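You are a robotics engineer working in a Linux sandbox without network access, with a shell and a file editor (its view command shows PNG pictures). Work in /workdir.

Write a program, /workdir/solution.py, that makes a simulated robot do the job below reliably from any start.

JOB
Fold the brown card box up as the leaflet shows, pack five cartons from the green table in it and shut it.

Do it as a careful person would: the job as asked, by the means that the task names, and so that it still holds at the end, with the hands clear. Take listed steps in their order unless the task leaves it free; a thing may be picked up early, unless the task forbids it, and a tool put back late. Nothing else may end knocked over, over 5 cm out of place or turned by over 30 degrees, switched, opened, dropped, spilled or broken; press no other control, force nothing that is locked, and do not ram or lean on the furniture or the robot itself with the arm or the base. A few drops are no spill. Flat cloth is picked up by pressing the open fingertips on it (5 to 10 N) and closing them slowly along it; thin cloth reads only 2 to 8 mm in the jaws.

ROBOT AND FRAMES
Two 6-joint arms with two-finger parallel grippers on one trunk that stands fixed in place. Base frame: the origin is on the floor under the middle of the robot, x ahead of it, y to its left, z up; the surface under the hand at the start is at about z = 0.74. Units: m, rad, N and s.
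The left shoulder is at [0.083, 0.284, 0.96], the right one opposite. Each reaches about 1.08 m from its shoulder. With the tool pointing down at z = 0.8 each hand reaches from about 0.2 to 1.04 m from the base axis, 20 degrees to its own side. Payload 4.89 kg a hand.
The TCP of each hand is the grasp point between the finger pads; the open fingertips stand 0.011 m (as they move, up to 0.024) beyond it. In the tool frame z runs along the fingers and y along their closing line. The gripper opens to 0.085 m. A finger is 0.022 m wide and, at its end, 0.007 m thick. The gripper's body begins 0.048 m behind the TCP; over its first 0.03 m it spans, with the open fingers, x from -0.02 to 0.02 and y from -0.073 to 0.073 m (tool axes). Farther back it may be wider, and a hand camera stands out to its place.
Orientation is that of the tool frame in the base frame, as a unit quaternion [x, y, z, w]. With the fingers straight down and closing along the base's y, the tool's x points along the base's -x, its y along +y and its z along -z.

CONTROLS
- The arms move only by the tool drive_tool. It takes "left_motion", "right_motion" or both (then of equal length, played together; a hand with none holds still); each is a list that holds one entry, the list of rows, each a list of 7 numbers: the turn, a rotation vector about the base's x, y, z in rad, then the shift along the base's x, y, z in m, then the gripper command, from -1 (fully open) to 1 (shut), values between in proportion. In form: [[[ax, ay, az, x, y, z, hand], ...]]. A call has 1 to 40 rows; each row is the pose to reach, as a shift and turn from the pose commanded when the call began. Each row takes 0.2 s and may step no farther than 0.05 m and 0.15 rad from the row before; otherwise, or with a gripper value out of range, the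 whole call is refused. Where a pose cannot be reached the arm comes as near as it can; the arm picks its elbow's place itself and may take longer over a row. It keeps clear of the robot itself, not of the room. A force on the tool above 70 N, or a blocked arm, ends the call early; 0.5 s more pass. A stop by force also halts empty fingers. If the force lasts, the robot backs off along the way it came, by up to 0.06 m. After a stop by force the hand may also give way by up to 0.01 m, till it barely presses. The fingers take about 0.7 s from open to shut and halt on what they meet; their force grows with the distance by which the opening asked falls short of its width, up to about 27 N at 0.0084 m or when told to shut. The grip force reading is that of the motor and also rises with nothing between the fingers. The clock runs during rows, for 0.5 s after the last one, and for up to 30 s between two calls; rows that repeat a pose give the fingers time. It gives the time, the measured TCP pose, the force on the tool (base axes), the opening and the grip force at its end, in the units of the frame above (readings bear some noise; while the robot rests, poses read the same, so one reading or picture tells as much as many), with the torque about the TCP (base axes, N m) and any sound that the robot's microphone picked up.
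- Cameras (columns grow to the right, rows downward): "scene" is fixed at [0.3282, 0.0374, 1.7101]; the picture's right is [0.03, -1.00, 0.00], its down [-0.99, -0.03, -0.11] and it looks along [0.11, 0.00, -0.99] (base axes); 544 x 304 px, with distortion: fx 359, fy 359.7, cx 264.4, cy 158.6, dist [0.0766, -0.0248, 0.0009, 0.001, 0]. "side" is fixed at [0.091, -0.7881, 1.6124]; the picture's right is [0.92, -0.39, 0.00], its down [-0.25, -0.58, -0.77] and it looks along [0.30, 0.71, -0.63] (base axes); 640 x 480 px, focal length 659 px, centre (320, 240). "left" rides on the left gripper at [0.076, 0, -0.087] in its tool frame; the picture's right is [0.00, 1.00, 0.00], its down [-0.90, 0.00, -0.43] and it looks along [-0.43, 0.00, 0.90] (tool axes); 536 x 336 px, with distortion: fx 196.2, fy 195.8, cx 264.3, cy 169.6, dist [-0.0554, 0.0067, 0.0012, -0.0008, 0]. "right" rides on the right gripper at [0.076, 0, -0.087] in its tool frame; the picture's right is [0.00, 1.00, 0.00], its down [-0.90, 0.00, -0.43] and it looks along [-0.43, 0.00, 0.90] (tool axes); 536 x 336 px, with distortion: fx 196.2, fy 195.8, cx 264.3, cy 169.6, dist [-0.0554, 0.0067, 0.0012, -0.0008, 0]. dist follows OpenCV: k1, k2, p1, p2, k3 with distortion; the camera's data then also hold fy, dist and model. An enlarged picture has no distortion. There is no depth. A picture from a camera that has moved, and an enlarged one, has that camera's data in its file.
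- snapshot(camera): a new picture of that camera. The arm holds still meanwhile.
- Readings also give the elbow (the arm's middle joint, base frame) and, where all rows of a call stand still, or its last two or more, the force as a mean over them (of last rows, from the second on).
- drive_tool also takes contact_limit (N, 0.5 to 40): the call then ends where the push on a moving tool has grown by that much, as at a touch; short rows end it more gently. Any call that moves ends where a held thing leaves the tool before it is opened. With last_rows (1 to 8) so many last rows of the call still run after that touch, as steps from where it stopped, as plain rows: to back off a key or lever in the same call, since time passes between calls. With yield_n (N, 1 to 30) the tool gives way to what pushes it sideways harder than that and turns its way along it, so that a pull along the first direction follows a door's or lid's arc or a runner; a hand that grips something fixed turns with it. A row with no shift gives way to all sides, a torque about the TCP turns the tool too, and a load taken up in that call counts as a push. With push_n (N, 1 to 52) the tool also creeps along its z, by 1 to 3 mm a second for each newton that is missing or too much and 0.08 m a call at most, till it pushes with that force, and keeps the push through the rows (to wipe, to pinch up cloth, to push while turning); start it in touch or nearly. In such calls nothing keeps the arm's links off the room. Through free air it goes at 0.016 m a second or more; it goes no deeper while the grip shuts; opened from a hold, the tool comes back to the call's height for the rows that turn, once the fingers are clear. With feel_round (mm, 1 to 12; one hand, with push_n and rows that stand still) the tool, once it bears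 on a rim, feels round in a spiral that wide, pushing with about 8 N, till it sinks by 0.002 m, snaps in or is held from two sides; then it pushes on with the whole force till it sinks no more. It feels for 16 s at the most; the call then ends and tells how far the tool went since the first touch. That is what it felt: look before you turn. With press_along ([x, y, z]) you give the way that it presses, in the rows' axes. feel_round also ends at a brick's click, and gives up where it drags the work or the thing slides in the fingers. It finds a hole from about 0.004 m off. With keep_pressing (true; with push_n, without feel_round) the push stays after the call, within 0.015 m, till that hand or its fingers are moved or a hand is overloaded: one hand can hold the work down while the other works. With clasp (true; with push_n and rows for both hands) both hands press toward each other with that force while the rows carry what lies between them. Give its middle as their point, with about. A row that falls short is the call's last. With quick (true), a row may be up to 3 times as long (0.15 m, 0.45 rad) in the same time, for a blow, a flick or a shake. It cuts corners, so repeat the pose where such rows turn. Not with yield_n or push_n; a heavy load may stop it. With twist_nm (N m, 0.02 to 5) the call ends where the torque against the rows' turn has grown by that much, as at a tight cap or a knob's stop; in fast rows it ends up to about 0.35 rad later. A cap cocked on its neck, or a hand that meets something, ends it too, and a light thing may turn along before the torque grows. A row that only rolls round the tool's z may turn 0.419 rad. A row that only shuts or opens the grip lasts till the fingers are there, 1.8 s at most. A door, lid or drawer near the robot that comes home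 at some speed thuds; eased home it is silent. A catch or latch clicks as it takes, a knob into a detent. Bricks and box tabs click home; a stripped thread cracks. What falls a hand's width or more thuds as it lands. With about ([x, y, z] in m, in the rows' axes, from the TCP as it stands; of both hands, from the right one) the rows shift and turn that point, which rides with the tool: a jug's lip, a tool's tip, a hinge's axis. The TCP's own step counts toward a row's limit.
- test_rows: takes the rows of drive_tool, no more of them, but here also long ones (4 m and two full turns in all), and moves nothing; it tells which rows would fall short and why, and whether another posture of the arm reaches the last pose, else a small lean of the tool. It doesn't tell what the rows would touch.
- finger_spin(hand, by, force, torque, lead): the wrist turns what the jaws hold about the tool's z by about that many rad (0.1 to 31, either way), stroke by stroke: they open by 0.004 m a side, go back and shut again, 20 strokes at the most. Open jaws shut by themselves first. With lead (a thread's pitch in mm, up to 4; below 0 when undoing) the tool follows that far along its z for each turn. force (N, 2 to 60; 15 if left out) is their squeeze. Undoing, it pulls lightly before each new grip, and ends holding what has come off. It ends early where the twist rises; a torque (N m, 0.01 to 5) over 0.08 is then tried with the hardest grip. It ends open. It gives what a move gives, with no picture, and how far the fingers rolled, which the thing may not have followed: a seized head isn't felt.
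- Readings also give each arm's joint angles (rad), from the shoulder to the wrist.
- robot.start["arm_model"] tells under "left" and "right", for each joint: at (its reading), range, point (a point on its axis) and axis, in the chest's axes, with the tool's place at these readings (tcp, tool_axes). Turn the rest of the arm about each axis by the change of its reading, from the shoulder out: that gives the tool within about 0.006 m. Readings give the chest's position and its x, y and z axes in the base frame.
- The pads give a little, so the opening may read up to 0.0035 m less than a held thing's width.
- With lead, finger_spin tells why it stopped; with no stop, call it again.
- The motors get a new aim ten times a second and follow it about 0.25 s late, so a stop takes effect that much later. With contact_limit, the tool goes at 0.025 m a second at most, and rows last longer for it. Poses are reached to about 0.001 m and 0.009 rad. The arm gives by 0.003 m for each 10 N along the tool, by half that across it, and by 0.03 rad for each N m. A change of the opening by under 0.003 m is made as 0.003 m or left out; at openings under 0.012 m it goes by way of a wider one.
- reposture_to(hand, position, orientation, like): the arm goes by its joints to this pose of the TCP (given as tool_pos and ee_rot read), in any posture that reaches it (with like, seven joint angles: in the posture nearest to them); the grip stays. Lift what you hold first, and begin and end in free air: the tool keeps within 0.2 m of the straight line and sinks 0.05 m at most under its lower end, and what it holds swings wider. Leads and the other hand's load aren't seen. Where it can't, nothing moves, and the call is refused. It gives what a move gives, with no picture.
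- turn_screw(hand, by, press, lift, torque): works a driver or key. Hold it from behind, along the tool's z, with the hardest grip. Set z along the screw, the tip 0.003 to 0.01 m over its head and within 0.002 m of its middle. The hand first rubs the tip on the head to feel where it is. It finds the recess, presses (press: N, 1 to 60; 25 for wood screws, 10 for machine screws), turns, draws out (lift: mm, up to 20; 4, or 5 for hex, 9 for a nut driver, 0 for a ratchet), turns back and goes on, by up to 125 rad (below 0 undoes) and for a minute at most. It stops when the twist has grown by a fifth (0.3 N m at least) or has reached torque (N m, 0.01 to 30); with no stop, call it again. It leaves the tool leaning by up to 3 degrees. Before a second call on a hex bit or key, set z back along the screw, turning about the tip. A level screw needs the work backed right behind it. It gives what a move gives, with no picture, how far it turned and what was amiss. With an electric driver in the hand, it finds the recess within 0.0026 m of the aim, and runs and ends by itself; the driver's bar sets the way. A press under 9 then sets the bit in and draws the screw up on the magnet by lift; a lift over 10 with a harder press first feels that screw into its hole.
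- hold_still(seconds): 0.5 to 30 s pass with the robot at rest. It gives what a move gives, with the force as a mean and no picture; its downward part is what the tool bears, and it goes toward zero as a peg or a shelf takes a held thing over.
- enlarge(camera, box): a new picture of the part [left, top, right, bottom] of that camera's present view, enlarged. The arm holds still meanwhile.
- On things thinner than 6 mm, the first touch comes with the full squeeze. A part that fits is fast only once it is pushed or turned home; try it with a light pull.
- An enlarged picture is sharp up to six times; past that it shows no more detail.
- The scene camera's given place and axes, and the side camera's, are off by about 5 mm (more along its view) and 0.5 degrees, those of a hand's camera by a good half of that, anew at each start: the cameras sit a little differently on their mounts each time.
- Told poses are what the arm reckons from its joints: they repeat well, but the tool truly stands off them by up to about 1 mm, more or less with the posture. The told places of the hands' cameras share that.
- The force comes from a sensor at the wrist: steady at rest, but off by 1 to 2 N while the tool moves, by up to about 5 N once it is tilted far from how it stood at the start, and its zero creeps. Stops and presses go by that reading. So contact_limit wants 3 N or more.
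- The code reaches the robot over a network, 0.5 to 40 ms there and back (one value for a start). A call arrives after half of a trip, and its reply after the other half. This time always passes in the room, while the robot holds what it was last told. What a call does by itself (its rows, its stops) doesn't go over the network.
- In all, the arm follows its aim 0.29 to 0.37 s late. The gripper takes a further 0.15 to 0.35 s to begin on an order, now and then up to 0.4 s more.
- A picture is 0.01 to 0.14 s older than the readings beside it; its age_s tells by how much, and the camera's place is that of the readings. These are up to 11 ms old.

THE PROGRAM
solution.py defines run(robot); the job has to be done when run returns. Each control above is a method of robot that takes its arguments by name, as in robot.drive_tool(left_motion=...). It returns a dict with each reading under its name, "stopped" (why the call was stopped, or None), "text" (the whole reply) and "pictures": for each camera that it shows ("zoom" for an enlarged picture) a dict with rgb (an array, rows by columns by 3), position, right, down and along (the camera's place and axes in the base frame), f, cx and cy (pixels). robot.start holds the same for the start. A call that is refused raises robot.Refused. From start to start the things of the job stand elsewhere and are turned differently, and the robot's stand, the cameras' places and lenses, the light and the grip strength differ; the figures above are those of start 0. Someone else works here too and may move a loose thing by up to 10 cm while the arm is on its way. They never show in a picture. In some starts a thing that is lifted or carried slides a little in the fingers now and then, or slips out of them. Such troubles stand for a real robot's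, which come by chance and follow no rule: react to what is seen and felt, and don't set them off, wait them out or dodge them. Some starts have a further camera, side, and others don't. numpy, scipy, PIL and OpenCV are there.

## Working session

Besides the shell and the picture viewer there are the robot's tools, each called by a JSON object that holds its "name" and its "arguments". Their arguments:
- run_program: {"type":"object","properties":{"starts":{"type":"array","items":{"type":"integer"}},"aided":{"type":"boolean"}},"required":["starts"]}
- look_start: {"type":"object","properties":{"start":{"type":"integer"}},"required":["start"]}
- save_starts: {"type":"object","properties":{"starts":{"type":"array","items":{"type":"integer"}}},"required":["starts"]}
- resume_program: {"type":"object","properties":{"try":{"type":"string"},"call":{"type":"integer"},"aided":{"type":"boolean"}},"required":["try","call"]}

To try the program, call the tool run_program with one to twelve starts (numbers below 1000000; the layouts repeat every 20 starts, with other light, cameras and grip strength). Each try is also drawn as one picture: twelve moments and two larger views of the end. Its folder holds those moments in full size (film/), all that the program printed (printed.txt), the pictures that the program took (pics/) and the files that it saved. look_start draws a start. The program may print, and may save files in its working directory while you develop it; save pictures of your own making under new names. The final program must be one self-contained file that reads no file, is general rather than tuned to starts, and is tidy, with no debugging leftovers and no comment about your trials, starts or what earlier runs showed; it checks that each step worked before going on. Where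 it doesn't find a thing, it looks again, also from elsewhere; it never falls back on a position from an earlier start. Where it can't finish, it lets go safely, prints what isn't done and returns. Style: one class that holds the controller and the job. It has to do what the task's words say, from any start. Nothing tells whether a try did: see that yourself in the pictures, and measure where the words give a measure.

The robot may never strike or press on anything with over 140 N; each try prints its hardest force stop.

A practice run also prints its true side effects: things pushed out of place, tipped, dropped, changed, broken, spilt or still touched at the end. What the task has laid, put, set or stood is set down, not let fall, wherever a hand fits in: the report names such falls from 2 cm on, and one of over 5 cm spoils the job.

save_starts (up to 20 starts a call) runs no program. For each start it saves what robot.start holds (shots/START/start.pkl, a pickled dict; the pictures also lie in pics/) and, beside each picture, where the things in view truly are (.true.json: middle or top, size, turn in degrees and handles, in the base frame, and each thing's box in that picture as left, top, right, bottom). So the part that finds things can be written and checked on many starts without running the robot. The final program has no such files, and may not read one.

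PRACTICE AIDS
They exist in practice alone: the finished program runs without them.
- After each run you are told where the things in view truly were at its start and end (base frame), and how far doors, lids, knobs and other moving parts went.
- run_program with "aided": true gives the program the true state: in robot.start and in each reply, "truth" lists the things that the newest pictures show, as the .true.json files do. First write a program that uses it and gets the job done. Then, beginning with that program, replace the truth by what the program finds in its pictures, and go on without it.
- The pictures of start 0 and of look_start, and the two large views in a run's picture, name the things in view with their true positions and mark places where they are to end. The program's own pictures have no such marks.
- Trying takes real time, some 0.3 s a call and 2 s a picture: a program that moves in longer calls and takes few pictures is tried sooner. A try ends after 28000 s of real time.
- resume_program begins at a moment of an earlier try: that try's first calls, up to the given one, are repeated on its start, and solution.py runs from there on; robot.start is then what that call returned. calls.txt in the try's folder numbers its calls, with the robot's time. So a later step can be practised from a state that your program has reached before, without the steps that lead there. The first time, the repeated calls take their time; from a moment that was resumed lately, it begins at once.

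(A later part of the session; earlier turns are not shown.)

View /workdir/m1.png

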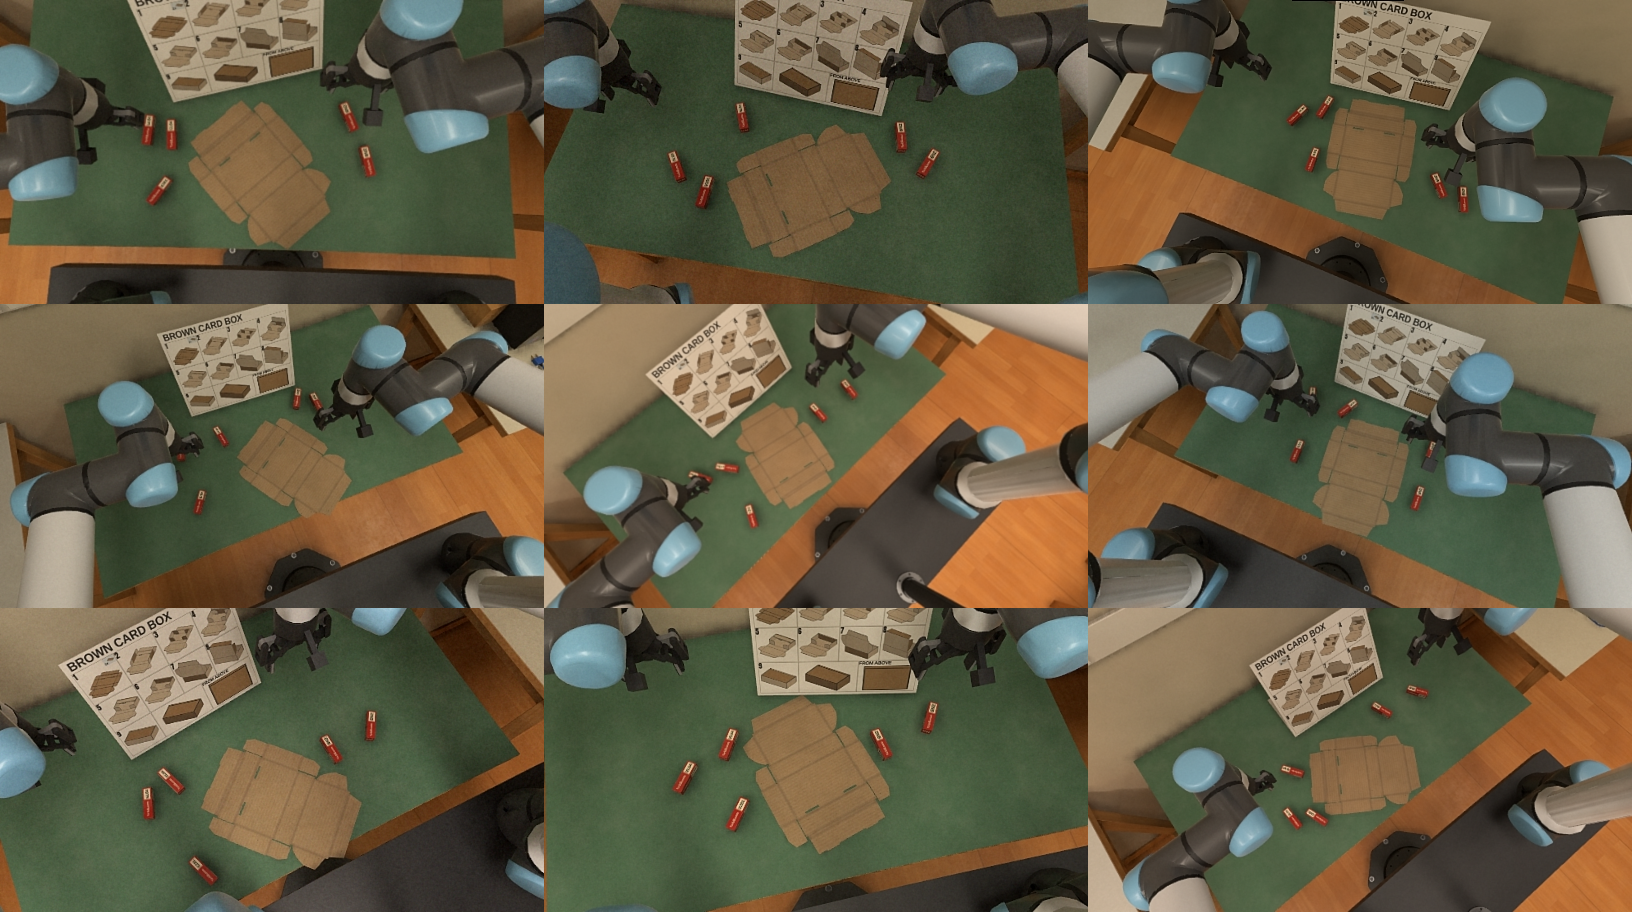

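View /workdir/m2.png

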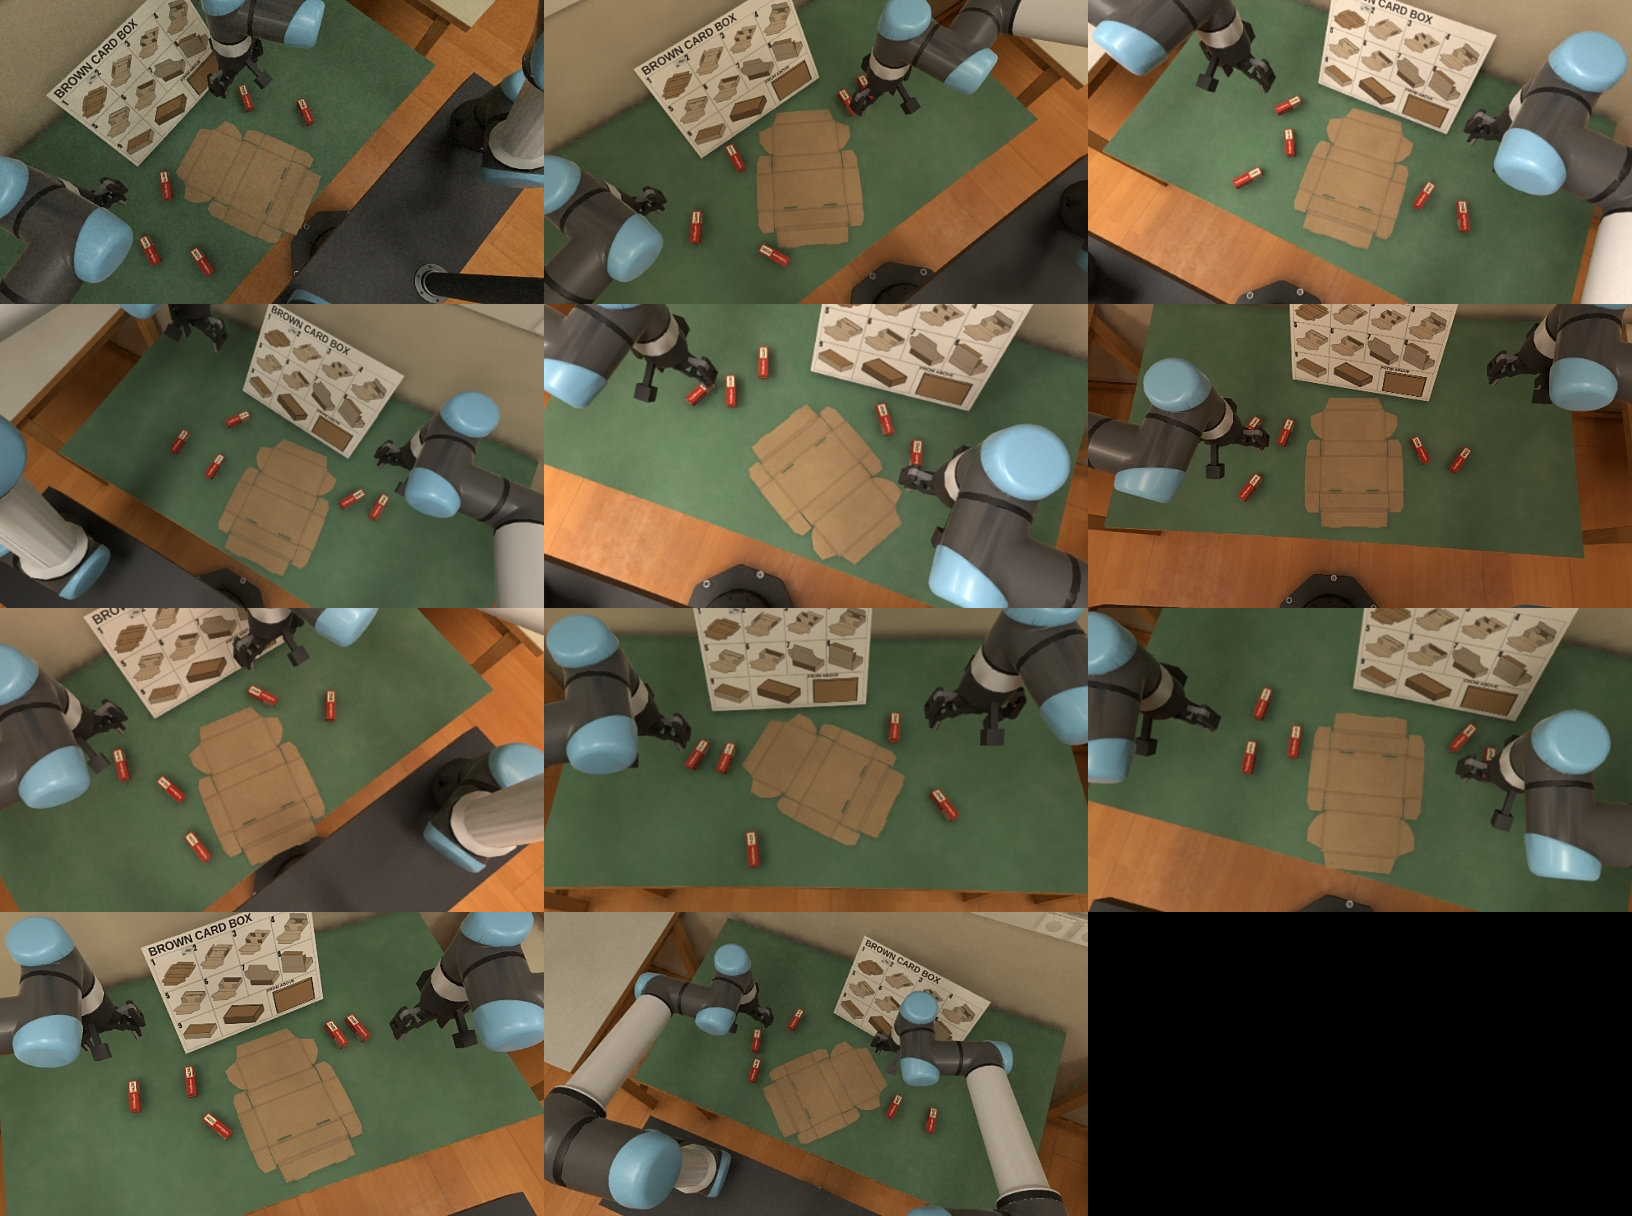

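```bash
cd /workdir; cat > solution.py <<'EOF'
import numpy as np, json
def run(robot):
    for t in robot.start.get('truth', []):
        print(t)
    r = robot.enlarge(camera='scene', box=[140, 10, 330, 145])
    print(r['text'])
    print({k:(v if k!='rgb' else v.shape) for k,v in r['pictures']['zoom'].items()})
    r = robot.enlarge(camera='scene', box=[140, 25, 240, 95])
    r = robot.enlarge(camera='scene', box=[220, 10, 320, 80])
    r = robot.enlarge(camera='scene', box=[160, 75, 260, 145])
    r = robot.enlarge(camera='scene', box=[230, 55, 330, 125])
    r = robot.enlarge(camera='scene', box=[210, 110, 380, 280])
    for t in r.get('truth', []):
        print(t)
EOF
```

```text
(no output)
```

{"name": "run_program", "arguments": {"starts": [18], "aided": true}}

```text
start 18: the program ran to its end; ended at 0 s after 6 calls; force stops 0; side effects: none; picture: runs/002_start18/film.png
truly, at the start (base frame, m): brown card box middle [0.496, -0.158, 0.741], turned -86.0 degrees; carton middle [0.67, -0.399, 0.751], turned 15.0 degrees; brown card box inside top [0.497, -0.157, 0.743], turned -86.0 degrees; carton middle [0.669, -0.337, 0.751], turned 12.0 degrees; carton middle [0.664, 0.222, 0.751], turned -7.0 degrees; carton middle [0.521, 0.042, 0.751], turned 33.0 degrees; carton middle [0.659, 0.077, 0.751], turned -8.0 degrees; brown card box right side middle [0.504, -0.276, 0.741], turned to 0.0 degrees (shut 90.0, open 0.0); brown card box right front ear middle [0.424, -0.282, 0.741], turned to -0.0 degrees (shut 90.0, open 0.0); brown card box right back ear middle [0.58, -0.271, 0.741], turned to 0.0 degrees (shut 90.0, open 0.0); brown card box left lid wing middle [0.64, -0.04, 0.741], turned to 0.0 degrees (shut 90.0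, open 0.0); brown card box right lid wing middle [0.654, -0.255, 0.741], turned to 0.0 degrees (shut 90.0, open 0.0); brown card box left back ear middle [0.564, -0.034, 0.741], turned to 0.0 degrees (shut 90.0, open 0.0); brown card box front wall middle [0.418, -0.163, 0.741], turned to -0.0 degrees (shut 90.0, open 0.0); brown card box back wall middle [0.573, -0.152, 0.741], turned to -0.0 degrees (shut 90.0, open 0.0); brown card box wall top middle [0.393, -0.164, 0.741], turned to -0.0 degrees (shut 90.0, open 0.0)
truly, at the end (base frame, m): brown card box middle [0.496, -0.158, 0.741], turned -86.0 degrees; carton middle [0.67, -0.399, 0.751], turned 15.0 degrees; brown card box inside top [0.497, -0.157, 0.743], turned -86.0 degrees; carton middle [0.669, -0.337, 0.751], turned 12.0 degrees; carton middle [0.664, 0.222, 0.751], turned -7.0 degrees; carton middle [0.521, 0.042, 0.751], turned 33.0 degrees; carton middle [0.659, 0.077, 0.751], turned -8.0 degrees; brown card box right side middle [0.504, -0.276, 0.741], turned to 0.0 degrees (shut 90.0, open 0.0); brown card box right front ear middle [0.424, -0.282, 0.741], turned to -0.0 degrees (shut 90.0, open 0.0); brown card box right back ear middle [0.58, -0.271, 0.741], turned to 0.0 degrees (shut 90.0, open 0.0); brown card box left lid wing middle [0.64, -0.04, 0.741], turned to 0.0 degrees (shut 90.0, open 0.0); brown card box right lid wing middle [0.654, -0.255, 0.741], turned to 0.0 degrees (shut 90.0, open 0.0); brown card box left back ear middle [0.564, -0.034, 0.741], turned to 0.0 degrees (shut 90.0, open 0.0); brown card box front wall middle [0.418, -0.163, 0.741], turned to -0.0 degrees (shut 90.0, open 0.0); brown card box back wall middle [0.573, -0.152, 0.741], turned to -0.0 degrees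 (shut 90.0, open 0.0); brown card box wall top middle [0.393, -0.164, 0.741], turned to -0.0 degrees (shut 90.0, open 0.0)
truly, parts that move: brown card box right side turns from 90 (shut) to 0 (open) degrees: 0 at the start, 0 to 0 on the way, 0 at the end; brown card box right front ear turns from 90 (shut) to 0 (open) degrees: -0 at the start, -0 to -0 on the way, -0 at the end; brown card box right back ear turns from 90 (shut) to 0 (open) degrees: 0 at the start, 0 to 0 on the way, 0 at the end; brown card box left lid wing turns from 90 (shut) to 0 (open) degrees: 0 at the start, 0 to 0 on the way, 0 at the end; brown card box right lid wing turns from 90 (shut) to 0 (open) degrees: 0 at the start, 0 to 0 on the way, 0 at the end; brown card box left back ear turns from 90 (shut) to 0 (open) degrees: 0 at the start, 0 to 0 on the way, 0 at the end; brown card box front wall turns from 90 (shut) to 0 (open) degrees: -0 at the start, -0 to -0 on the way, -0 at the end; brown card box back wall turns from 90 (shut) to 0 (open) degrees: -0 at the start, -0 to -0 on the way, -0 at the end
p': [0.497, -0.157, 0.743], 'size': [0.166, 0.072], 'yaw': -86.0}
{'name': 'carton', 'centre': [0.669, -0.337, 0.751], 'size': [0.08, 0.023, 0.023], 'yaw': 12.0, 'tilt': 0, 'foot_top_z': [0.74, 0.763]}
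{'name': 'carton', 'centre': [0.664, 0.222, 0.751], 'size': [0.08, 0.023, 0.023], 'yaw': -7.0, 'tilt': 0, 'foot_top_z': [0.74, 0.763]}
{'name': 'carton', 'centre': [0.521, 0.042, 0.751], 'size': [0.08, 0.023, 0.023], 'yaw': 33.0, 'tilt': 0, 'foot_top_z': [0.74, 0.763]}
{'name': 'carton', 'centre': [0.659, 0.077, 0.751], 'size': [0.08, 0.023, 0.023], 'yaw': -8.0, 'tilt': 0, 'foot_top_z': [0.74, 0.763]}
{'name': 'brown card box right side', 'centre': [0.504, -0.276, 0.741], 'moves': 'turns', 'axis': [-1.0, -0.07, 0.0], 'pivot': [0.502, -0.254, 0.741], 'now': 0.0, 'shut_open': [90.0, 0.0]}
{'name': 'brown card box right front ear', 'centre': [0.424, -0.282, 0.741], 'handles': [[0.401, -0.279, 0.741]], 'moves': 'turns', 'axis': [-0.07, 1.0, 0.0], 'pivot': [0.452, -0.28, 0.741], 'now': -0.0, 'shut_open': [90.0, 0.0]}
{'name': 'brown card box right back ear', 'centre': [0.58, -0.271, 0.741], 'handles': [[0.599, -0.266, 0.741]], 'moves': 'turns', 'axis': [0.07, -1.0, 0.0], 'pivot': [0.555, -0.274, 0.741], 'now': 0.0, 'shut_open': [90.0, 0.0]}
{'name': 'brown card box left lid wing', 'centre': [0.64, -0.04, 0.741], 'handles': [[0.649, -0.026, 0.741]], 'moves': 'turns', 'axis': [1.0, 0.07, 0.0], 'pivot': [0.638, -0.056, 0.741], 'now': 0.0, 'shut_open': [90.0, 0.0]}
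{'name': 'brown card box right lid wing', 'centre': [0.654, -0.255, 0.741], 'handles': [[0.666, -0.267, 0.741]], 'moves': 'turns', 'axis': [-1.0, -0.07, 0.0], 'pivot': [0.651, -0.239, 0.741], 'now': 0.0, 'shut_open': [90.0, 0.0]}
{'name': 'brown card box left back ear', 'centre': [0.564, -0.034, 0.741], 'handles': [[0.584, -0.042, 0.741]], 'moves': 'turns', 'axis': [0.07, -1.0, 0.0], 'pivot': [0.539, -0.035, 0.741], 'now': 0.0, 'shut_open': [90.0, 0.0]}
{'name': 'brown card box front wall', 'centre': [0.418, -0.163, 0.741], 'moves': 'turns', 'axis': [-0.07, 1.0, 0.0], 'pivot': [0.441, -0.161, 0.741], 'now': -0.0, 'shut_open': [90.0, 0.0]}
{'name': 'brown card box back wall', 'centre': [0.573, -0.152, 0.741], 'moves': 'turns', 'axis': [0.07, -1.0, 0.0], 'pivot': [0.55, -0.154, 0.741], 'now': -0.0, 'shut_open': [90.0, 0.0]}
{'name': 'brown card box wall top', 'centre': [0.393, -0.164, 0.741], 'moves': 'turns', 'axis': [-0.07, 1.0, 0.0], 'pivot': [0.396, -0.164, 0.741], 'now': -0.0, 'shut_open': [90.0, 0.0]}
```

```bash
cd /workdir; ls -R runs/002_start18 | head -50; head -c 3000 runs/002_start18/printed.txt | tail -c 600; cat runs/002_start18/calls.txt; grep zoom -r runs/002_start18/printed.txt; grep position runs/002_start18/printed.txt
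```

```text
runs/002_start18:
calls.txt
film
film.png
pics
printed.txt
solution.py

runs/002_start18/film:
00_0s.png
01_0s.png
02_0s.png
03_0s.png
04_0s.png
05_0s.png
06_0s.png
07_0s.png
08_0s.png
09_0s.png
10_0s.png
11_0s.png

runs/002_start18/pics:
000_left.json
000_left.png
000_right.json
000_right.png
000_scene.json
000_scene.png
000_side.json
000_side.png
001_zoom.json
001_zoom.png
002_zoom.json
002_zoom.png
003_zoom.json
003_zoom.png
004_zoom.json
004_zoom.png
005_zoom.json
005_zoom.png
006_zoom.json
006_zoom.png
41], 'now': -0.0, 'shut_open': [90.0, 0.0]}
{'name': 'brown card box back wall', 'centre': [0.573, -0.152, 0.741], 'moves': 'turns', 'axis': [0.07, -1.0, 0.0], 'pivot': [0.55, -0.154, 0.741], 'now': -0.0, 'shut_open': [90.0, 0.0]}
{'name': 'brown card box wall top', 'centre': [0.393, -0.164, 0.741], 'moves': 'turns', 'axis': [-0.07, 1.0, 0.0], 'pivot': [0.396, -0.164, 0.741], 'now': -0.0, 'shut_open': [90.0, 0.0]}
2.30 times; it has an f, cx and cy of its own
{'position': array([0.2304, 0.0074, 1.7196]), 'right': array([-0.3085, -0.9512,  0.    ]), 'down': array([-0.8771,  0.2844, -0.3871]), '1 0.1 s enlarge
2 0.1 s enlarge
3 0.1 s enlarge
4 0.1 s enlarge
5 0.1 s enlarge
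6 0.1 s enlarge
{'position': array([0.2304, 0.0074, 1.7196]), 'right': array([-0.3085, -0.9512,  0.    ]), 'down': array([-0.8771,  0.2844, -0.3871]), 'along': array([ 0.3682, -0.1194, -0.922 ]), 'f': 924.2, 'cx': 338.9, 'cy': 338.1, 'age_s': 0.028, 'rgb': (307, 544, 3)}
```

View /workdir/runs/002_start18/pics/001_zoom.png

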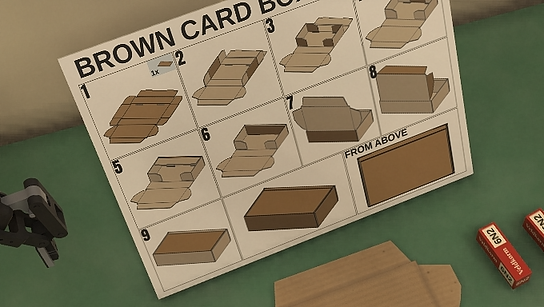

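```bash
cd /workdir; python3 -c "
from PIL import Image
import numpy as np
ims=[np.array(Image.open(f'runs/002_start18/pics/00{i}_zoom.png').convert('RGB')) for i in (2,3,4,5)]
im=Image.fromarray(np.vstack([np.hstack(ims[:2]),np.hstack(ims[2:])]))
im.resize((im.width*3//2,im.height*3//2),Image.LANCZOS).save('m1.png')"
```

```text
(no output)
```

View /workdir/m1.png

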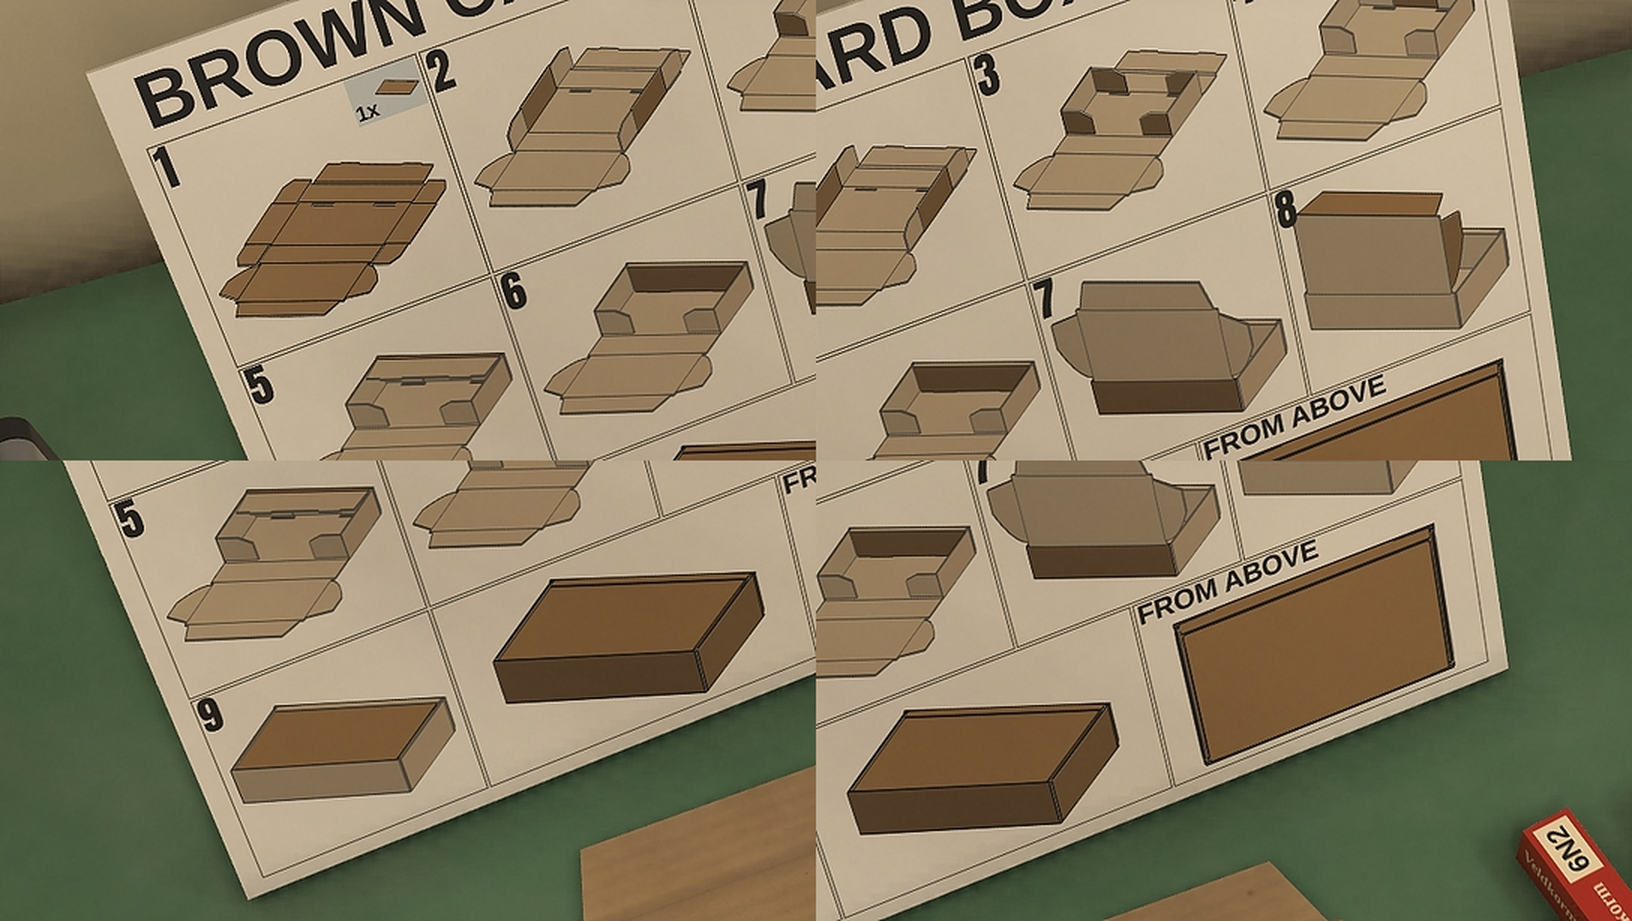

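View /workdir/runs/002_start18/pics/006_zoom.png

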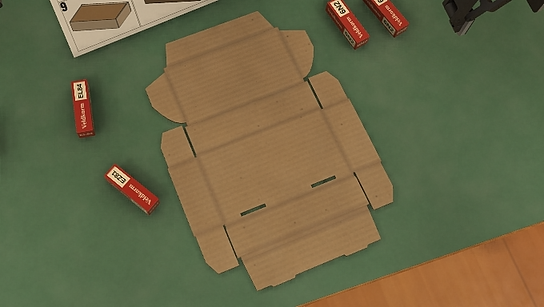

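```bash
cd /workdir; cat > geo0.py <<'EOF'
import json,numpy as np,collections
P=collections.defaultdict(list)
for i in range(20):
    T={}
    for c in ['scene','side','left','right']:
        d=json.load(open(f'shots/{i}/pics/000_{c}.true.json'))
        for t in d['things']:
            if t['name'].startswith('brown'): T[t['name']]=t
    b=T['brown card box'];a=np.radians(b['yaw']);R=np.array([[np.cos(a),-np.sin(a)],[np.sin(a),np.cos(a)]]);c=np.array(b['centre'][:2])
    for n,t in T.items():
        if 'pivot' in t:
            P[n].append(np.r_[(np.array(t['pivot'][:2])-c)@R,(np.array(t['centre'][:2])-c)@R,np.array(t['axis'][:2])@R,t['shut_open'], (np.array(t.get('handles',[t['centre']])[0][:2])-c)@R])
        elif 'top' in t: P[n].append((np.array(t['top'][:2])-c)@R)
np.set_printoptions(precision=4,suppress=True,linewidth=200)
for n,v in P.items(): print(f'{n:35s}',len(v),np.mean(v,0))
EOF
python3 geo0.py
```

```text
brown card box inside               20 [-0.0001  0.0017]
brown card box right front ear      15 [ 0.1197 -0.0511  0.1189 -0.0796 -0.9998 -0.002  90.      0.      0.1148 -0.1021]
brown card box inner wall           6 [ 0.0001 -0.1064  0.0002 -0.1287 -0.999  -0.0046 90.      0.      0.0003 -0.1424]
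brown card box wall top             8 [ 0.0002 -0.0999 -0.     -0.1032 -0.9989 -0.0016 90.      0.     -0.     -0.1032]
brown card box front wall           12 [ 0.0001 -0.0547 -0.0001 -0.0776 -0.9993 -0.002  90.      0.     -0.0001 -0.0776]
brown card box right side           13 [ 0.0964  0.0001  0.119  -0.      0.0016 -0.9994 90.      0.      0.119  -0.    ]
brown card box left back ear        16 [-0.1197  0.0511 -0.1189  0.0766  1.      0.0018 90.      0.     -0.1098  0.0955]
brown card box left side            11 [-0.0965 -0.     -0.1191 -0.     -0.0006  0.9996 90.      0.     -0.1191 -0.    ]
brown card box left lid wing        18 [-0.0921  0.1492 -0.1081  0.1517 -0.0017  1.0002 90.      0.     -0.1211  0.1621]
brown card box left front ear       13 [-0.1198 -0.051  -0.1189 -0.0798 -0.9995 -0.0011 90.      0.     -0.1097 -0.102 ]
brown card box lid flap             10 [-0.0004  0.1985 -0.0005  0.217   1.0016  0.0021 90.      0.     -0.0004  0.2276]
brown card box lid                  12 [-0.0001  0.0996 -0.0002  0.1492  1.0009  0.0023 90.      0.     -0.0002  0.1492]
brown card box right lid wing       12 [ 0.0922  0.1494  0.1081  0.1517 -0.0003 -1.0012 90.      0.      0.121   0.1623]
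brown card box back wall            15 [ 0.      0.0545 -0.      0.0772  1.0007  0.0013 90.      0.     -0.      0.0772]
brown card box right back ear       11 [ 0.1199  0.051   0.119   0.0764  1.001  -0.0007 90.      0.      0.1149  0.0956]
```

```bash
cd /workdir; cat > solution.py <<'EOF'
import numpy as np, json, pickle
def run(robot):
    p = robot.start['pictures']['scene']
    b = [t for t in robot.start['truth'] if t['name']=='brown card box'][0]
    a=np.radians(b['yaw']);R=np.array([[np.cos(a),-np.sin(a),0],[np.sin(a),np.cos(a),0],[0,0,1]]);c=np.array(b['centre'])
    out=[]
    for u in (-0.08,0.08):
        for v in (-0.11,-0.03,0.05,0.13,0.2):
            q=c+R@[u,v,0]-p['position']
            x=p['cx']+p['f']*(q@p['right'])/(q@p['along']); y=p['cy']+p['f']*(q@p['down'])/(q@p['along'])
            r=robot.enlarge(camera='scene', box=[int(x-45),int(y-25),int(x+45),int(y+25)])
            out.append(r['pictures']['zoom'])
    pickle.dump((b,out),open('zooms.pkl','wb'))
EOF
```

```text
(no output)
```

{"name": "run_program", "arguments": {"starts": [14], "aided": true}}

```text
start 14: the program ran to its end; ended at 0 s after 10 calls; force stops 0; side effects: none; picture: runs/003_start14/film.png
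truly, at the start (base frame, m): brown card box middle [0.545, -0.071, 0.741], turned -86.0 degrees; carton middle [0.485, 0.217, 0.751], turned -31.0 degrees; brown card box inside top [0.546, -0.071, 0.743], turned -86.0 degrees; carton middle [0.656, 0.24, 0.751], turned -30.0 degrees; carton middle [0.602, -0.372, 0.751], turned -33.0 degrees; carton middle [0.624, -0.258, 0.751], turned 27.0 degrees; carton middle [0.653, 0.136, 0.751], turned -16.0 degrees; brown card box left side middle [0.537, 0.047, 0.741], turned to 0.0 degrees (shut 90.0, open 0.0); brown card box left back ear middle [0.613, 0.052, 0.741], turned to 0.0 degrees (shut 90.0, open 0.0); brown card box left front ear middle [0.457, 0.042, 0.741], turned to -0.0 degrees (shut 90.0, open 0.0); brown card box left lid wing middle [0.689, 0.046, 0.741], turned to 0.0 degrees (shut 90.0, open 0.0); brown card box back wall middle [0.622, -0.066, 0.741], turned to -0.0 degrees (shut 90.0, open 0.0); brown card box front wall middle [0.467, -0.076, 0.741], turned to -0.0 degrees (shut 90.0, open 0.0); brown card box right back ear middle [0.629, -0.185, 0.741], turned to 0.0 degrees (shut 90.0, open 0.0); brown card box wall top middle [0.442, -0.078, 0.741], turned to -0.0 degrees (shut 90.0, open 0.0); brown card box right lid wing middle [0.703, -0.169, 0.741], turned to 0.0 degrees (shut 90.0, open 0.0)
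truly, at the end (base frame, m): brown card box middle [0.545, -0.071, 0.741], turned -86.0 degrees; carton middle [0.485, 0.217, 0.751], turned -31.0 degrees; brown card box inside top [0.546, -0.071, 0.743], turned -86.0 degrees; carton middle [0.656, 0.24, 0.751], turned -30.0 degrees; carton middle [0.602, -0.372, 0.751], turned -33.0 degrees; carton middle [0.624, -0.258, 0.751], turned 27.0 degrees; carton middle [0.653, 0.136, 0.751], turned -16.0 degrees; brown card box left side middle [0.537, 0.047, 0.741], turned to 0.0 degrees (shut 90.0, open 0.0); brown card box left back ear middle [0.613, 0.052, 0.741], turned to 0.0 degrees (shut 90.0, open 0.0); brown card box left front ear middle [0.457, 0.042, 0.741], turned to -0.0 degrees (shut 90.0, open 0.0); brown card box left lid wing middle [0.689, 0.046, 0.741], turned to 0.0 degrees (shut 90.0, open 0.0); brown card box back wall middle [0.622, -0.066, 0.741], turned to -0.0 degrees (shut 90.0, open 0.0); brown card box front wall middle [0.467, -0.076, 0.741], turned to -0.0 degrees (shut 90.0, open 0.0); brown card box right back ear middle [0.629, -0.185, 0.741], turned to 0.0 degrees (shut 90.0, open 0.0); brown card box wall top middle [0.442, -0.078, 0.741], turned to -0.0 degrees (shut 90.0, open 0.0); brown card box right lid wing middle [0.703, -0.169, 0.741], turned to 0.0 degrees (shut 90.0, open 0.0)
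truly, parts that move: brown card box left side turns from 90 (shut) to 0 (open) degrees: 0 at the start, 0 to 0 on the way, 0 at the end; brown card box left back ear turns from 90 (shut) to 0 (open) degrees: 0 at the start, 0 to 0 on the way, 0 at the end; brown card box left front ear turns from 90 (shut) to 0 (open) degrees: -0 at the start, -0 to -0 on the way, -0 at the end; brown card box left lid wing turns from 90 (shut) to 0 (open) degrees: 0 at the start, 0 to 0 on the way, 0 at the end; brown card box back wall turns from 90 (shut) to 0 (open) degrees: -0 at the start, -0 to -0 on the way, -0 at the end; brown card box front wall turns from 90 (shut) to 0 (open) degrees: -0 at the start, -0 to -0 on the way, -0 at the end; brown card box right back ear turns from 90 (shut) to 0 (open) degrees: 0 at the start, 0 to 0 on the way, 0 at the end; brown card box wall top turns from 90 (shut) to 0 (open) degrees: -0 at the start, -0 to -0 on the way, -0 at the end
```

```bash
cd /workdir; cat > ortho0.py <<'EOF'
import pickle,numpy as np,cv2,glob
from PIL import Image
b,zs=pickle.load(open(glob.glob('runs/003*/**/zooms.pkl',recursive=True)[0],'rb'))
a=np.radians(b['yaw']);R=np.array([[np.cos(a),-np.sin(a),0],[np.sin(a),np.cos(a),0],[0,0,1]]);c=np.array(b['centre']);c[2]=0.743
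s=0.00033
us=np.arange(-0.165,0.165,s);vs=np.arange(0.26,-0.18,-s)
U,V=np.meshgrid(us,vs)
Pw=c+np.stack([U,V,0*U],-1)@R.T
acc=np.zeros(U.shape+(3,));W=np.zeros(U.shape)
for p in zs:
    q=Pw-p['position']
    x=p['cx']+p['f']*(q@p['right'])/(q@p['along']); y=p['cy']+p['f']*(q@p['down'])/(q@p['along'])
    h,w=p['rgb'].shape[:2]
    im=cv2.remap(p['rgb'],x.astype('f'),y.astype('f'),cv2.INTER_CUBIC)
    wt=np.clip(np.minimum(np.minimum(x,w-1-x),np.minimum(y,h-1-y))-2,0,30)
    acc+=im*wt[...,None];W+=wt
im=(acc/np.maximum(W,1e-6)[...,None]).clip(0,255).astype(np.uint8)
np.save('ortho.npy',im)
im=np.ascontiguousarray((im*1.4).clip(0,255).astype(np.uint8))
for u in np.arange(-0.16,0.161,0.02):
    x=int((u-us[0])/s); cv2.line(im,(x,0),(x,12),(255,255,255),1); cv2.putText(im,f'{u*1000:.0f}',(x-12,26),0,0.4,(255,255,255))
for v in np.arange(-0.16,0.25,0.02):
    y=int((vs[0]-v)/s); cv2.line(im,(0,y),(12,y),(255,255,255),1); cv2.putText(im,f'{v*1000:.0f}',(14,y+4),0,0.4,(255,255,255))
Image.fromarray(im).save('m1.png')
EOF
python3 ortho0.py
```

```text
(no output)
```

View /workdir/m1.png

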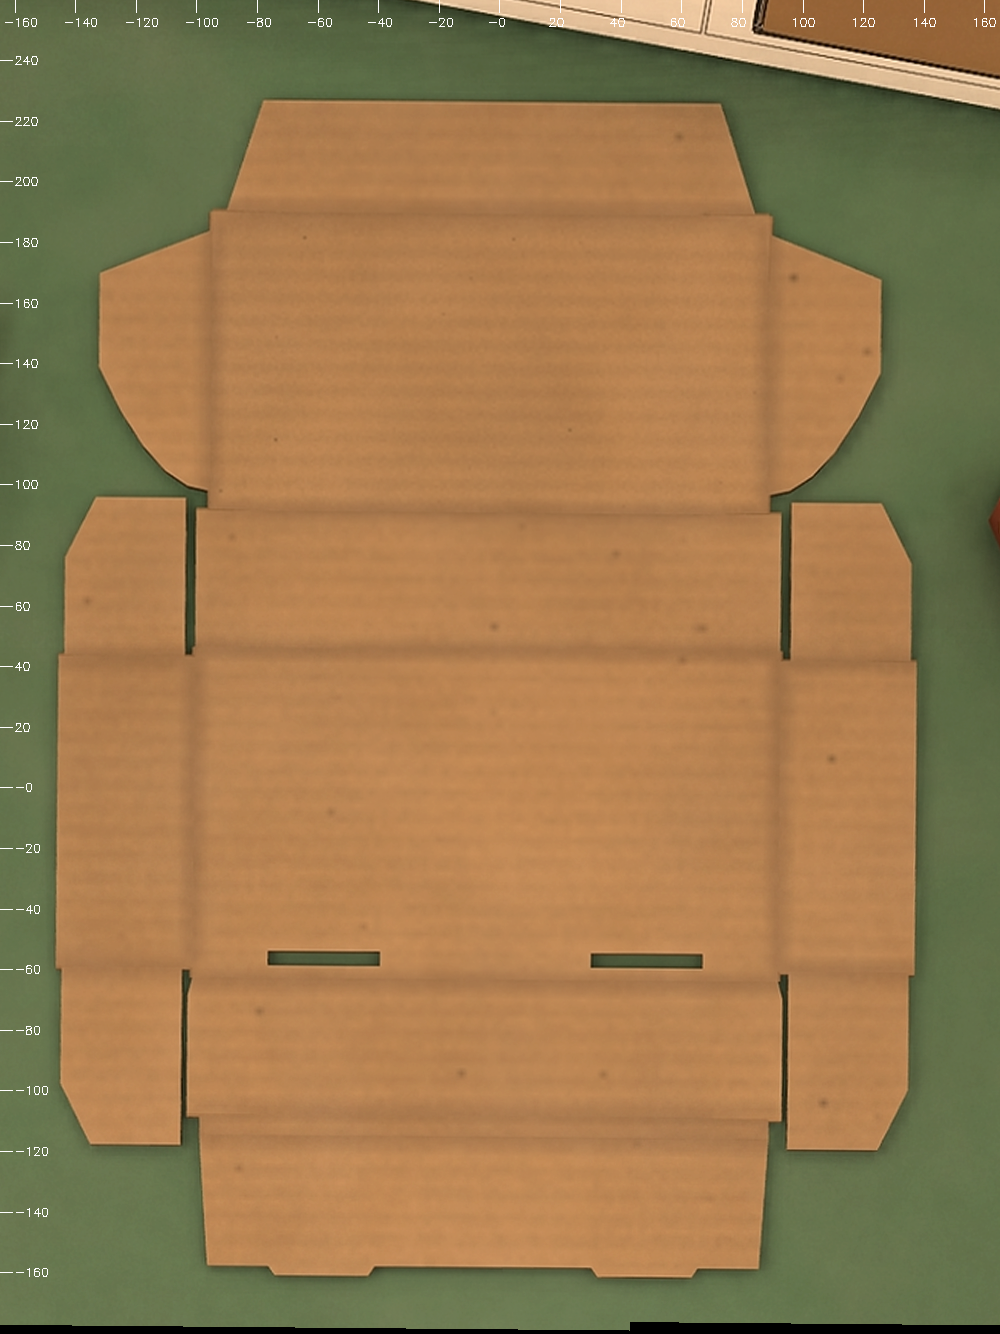

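```bash
cd /workdir
cat > lib.py <<'EOF'
import numpy as np, json, pickle, time, cv2
from scipy.spatial.transform import Rotation as Rot, Slerp
np.set_printoptions(precision=4, suppress=True, linewidth=200)
H = ('left', 'right')
def unit(v):
    v = np.asarray(v, float); return v/np.linalg.norm(v)
class X:
    def __init__(s, robot):
        s.r = robot; s.last = robot.start; s.cmd = {}; s.g = {}; s.n=0; s.T={}
        s.sync()
        for h in H: s.g[h] = 1-2*min(s.last[h+'_gripper_width'],0.085)/0.085
        s.upd(robot.start)
    def sync(s, hands=H):
        for h in hands: s.cmd[h] = (np.array(s.last[h+'_tool_pos']), Rot.from_quat(s.last[h+'_ee_rot']))
    def upd(s, r):
        s.fresh={}
        for t in r.get('truth', []) or []:
            if t['name'].startswith('brown'):
                s.T[t['name'][15:]] = t; s.fresh[t['name'][15:]] = t
    def frame(s):
        b = s.T['']; a = np.radians(b['yaw']); s.B = Rot.from_euler('z', a); s.c = np.array(b['centre'][:2]+[0.74])
    def W(s, u, v, z): return s.c + s.B.apply([u/1e3, v/1e3, z/1e3])
    def L(s, p): return s.B.inv().apply(np.array(p)-s.c)*1e3
    def ori(s, z, x):
        z = unit(s.B.apply(z)); x = s.B.apply(x); x = unit(x-z*(x@z))
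        return Rot.from_matrix(np.array([x, np.cross(z, x), z]).T)
    def tipoff(s, g): return 0.024
    def pose(s, tip, R, g=1, off=(0,0,0.024)):
        return (s.W(*tip)-R.apply(off), R, g)
    def go(s, left=None, right=None, step=0.04, turn=0.14, tag='', **kw):
        ways = {h: w if isinstance(w, list) else [w] for h, w in (('left', left), ('right', right)) if w is not None}
        n = max(len(w) for w in ways.values()); cur = {h: s.cmd[h]+(s.g[h],) for h in ways}; rows = {h: [] for h in ways}
        for i in range(n):
            tg = {h: w[min(i, len(w)-1)] for h, w in ways.items()}
            k = max(1, *[int(np.ceil(max(np.linalg.norm(tg[h][0]-cur[h][0])/step, (tg[h][1]*cur[h][1].inv()).magnitude()/turn)-1e-9)) for h in ways])
            for h in ways:
                rv = (tg[h][1]*cur[h][1].inv()).as_rotvec()
                for j in range(1, k+1):
                    rows[h].append((cur[h][0]+(tg[h][0]-cur[h][0])*j/k, Rot.from_rotvec(rv*j/k)*cur[h][1], tg[h][2]))
            cur = tg
        N = len(next(iter(rows.values())))
        for a in range(0, N, 40):
            args = {h+'_motion': [[[*map(float,(R*s.cmd[h][1].inv()).as_rotvec()), *map(float,p-s.cmd[h][0]), float(g)] for p, R, g in rows[h][a:a+40]]] for h in ways}
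            t0=time.time()
            s.last = r = s.r.drive_tool(**args, **kw); s.upd(r); s.n+=1
            for h in ways:
                p, R, g = rows[h][min(a+40, N)-1]; s.cmd[h] = (p, R); s.g[h] = g
            s.log(tag, ways, time.time()-t0)
            if r['stopped']:
                s.sync(ways); break
        return r
    def log(s, tag, hands=H, dt=0):
        r = s.last; o = f"#{s.n} t={r['time_s']:.1f} ({dt:.0f}s) {tag}"
        for h in H:
            R = Rot.from_quat(r[h+'_ee_rot']); p = np.array(r[h+'_tool_pos'])
            f = s.B.inv().apply(r[h+'_wrist_force'])
            if h in hands:
                e = s.B.inv().apply(p-s.cmd[h][0])*1e3
                o += f" |{h[0]} tip {np.round(s.L(p+R.apply([0,0,0.024])),1)} err {np.round(e,1)} F {np.round(f,1)} w {r[h+'_gripper_width']*1e3:.1f}"
            else: o += f" |{h[0]} F {np.round(f,1)}"
        if r['stopped']: o += ' STOP '+str(r['stopped'])
        extra=[l for l in r['text'].split('\n') if not l.startswith(('time_s','left_','right_','chest'))]
        if extra: o+=' TXT '+' / '.join(extra)[:300]
        print(o)
    def angles(s):
        b=s.fresh.get('')
        print('     ', (np.round(s.L(b['centre']),0), b['yaw'], b['tilt']) if b else None, {k: round(t['now']) for k, t in s.fresh.items() if 'now' in t})
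    def zoom(s, cam, pt, half=0.15, name=None):
        if not hasattr(s,'cams'): s.cams={c:s.r.snapshot(camera=c)['pictures'][c] for c in ('scene','side') } if not {'scene','side'}<=set(s.r.start['pictures']) else s.r.start['pictures']
        p = s.cams[cam]; q = s.W(*pt)-p['position']; d = q@p['along']
        x = p['cx']+p['f']*(q@p['right'])/d; y = p['cy']+p['f']*(q@p['down'])/d
        h, w = p['rgb'].shape[:2]; a = p['f']*half/d; b = a*h/w
        r = s.r.enlarge(camera=cam, box=[int(max(0,x-a)), int(max(0,y-b)), int(min(w,x+a)), int(min(h,y+b))]); s.upd(r); s.n+=1
        return r['pictures']['zoom']
EOF
cat > mk.sh <<'EOF'
#!/bin/bash
cat lib.py "$1" > solution.py
EOF
chmod +x mk.sh
cat > e1.py <<'EOF'
def run(robot):
    s = X(robot); s.frame()
    t=np.radians(20)
    RL = s.ori([np.sin(t),0,-np.cos(t)], [0,-1,0]); RR = s.ori([0,0,-1],[0,-1,0])
    r=s.go(left=s.pose((-10,0,80),RL), right=s.pose((160,0,80),RR), tag='above')
    print(r['text'], r['pictures'].keys())
    s.go(left=s.pose((-10,0,15),RL), right=s.pose((160,0,15),RR), tag='near')
    s.zoom('side',(100,0,30),0.12)
    s.go(right=s.pose((160,0,-8),RR), contact_limit=4, step=0.002, tag='touch table')
    s.go(right=s.cmd['right']+(1,), tag='stay')
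    z=s.L(s.cmd['right'][0])[2]-24
    s.go(right=s.pose((160,0,z+1),RR), tag='up 1')
    s.go(left=s.pose((-10,0,-8),RL), contact_limit=15, step=0.002, tag='touch floor')
    s.go(left=s.cmd['left']+(1,), tag='stay')
    s.go(right=s.pose((140,0,z+1),RR), contact_limit=3, step=0.002, tag='touch edge')
    s.zoom('side',(130,0,10),0.07)
    p=s.L(s.cmd['right'][0]); u=p[0]
    for a in (5,10,20,30):
        a=np.radians(a)
        s.go(right=s.pose((u-45*(1-np.cos(a)),0,z+1+45*np.sin(a)),RR), step=0.002, tag='arc')
        s.zoom('side',(130,0,10),0.07); s.angles()
EOF
./mk.sh e1.py
```

```text
(no output)
```

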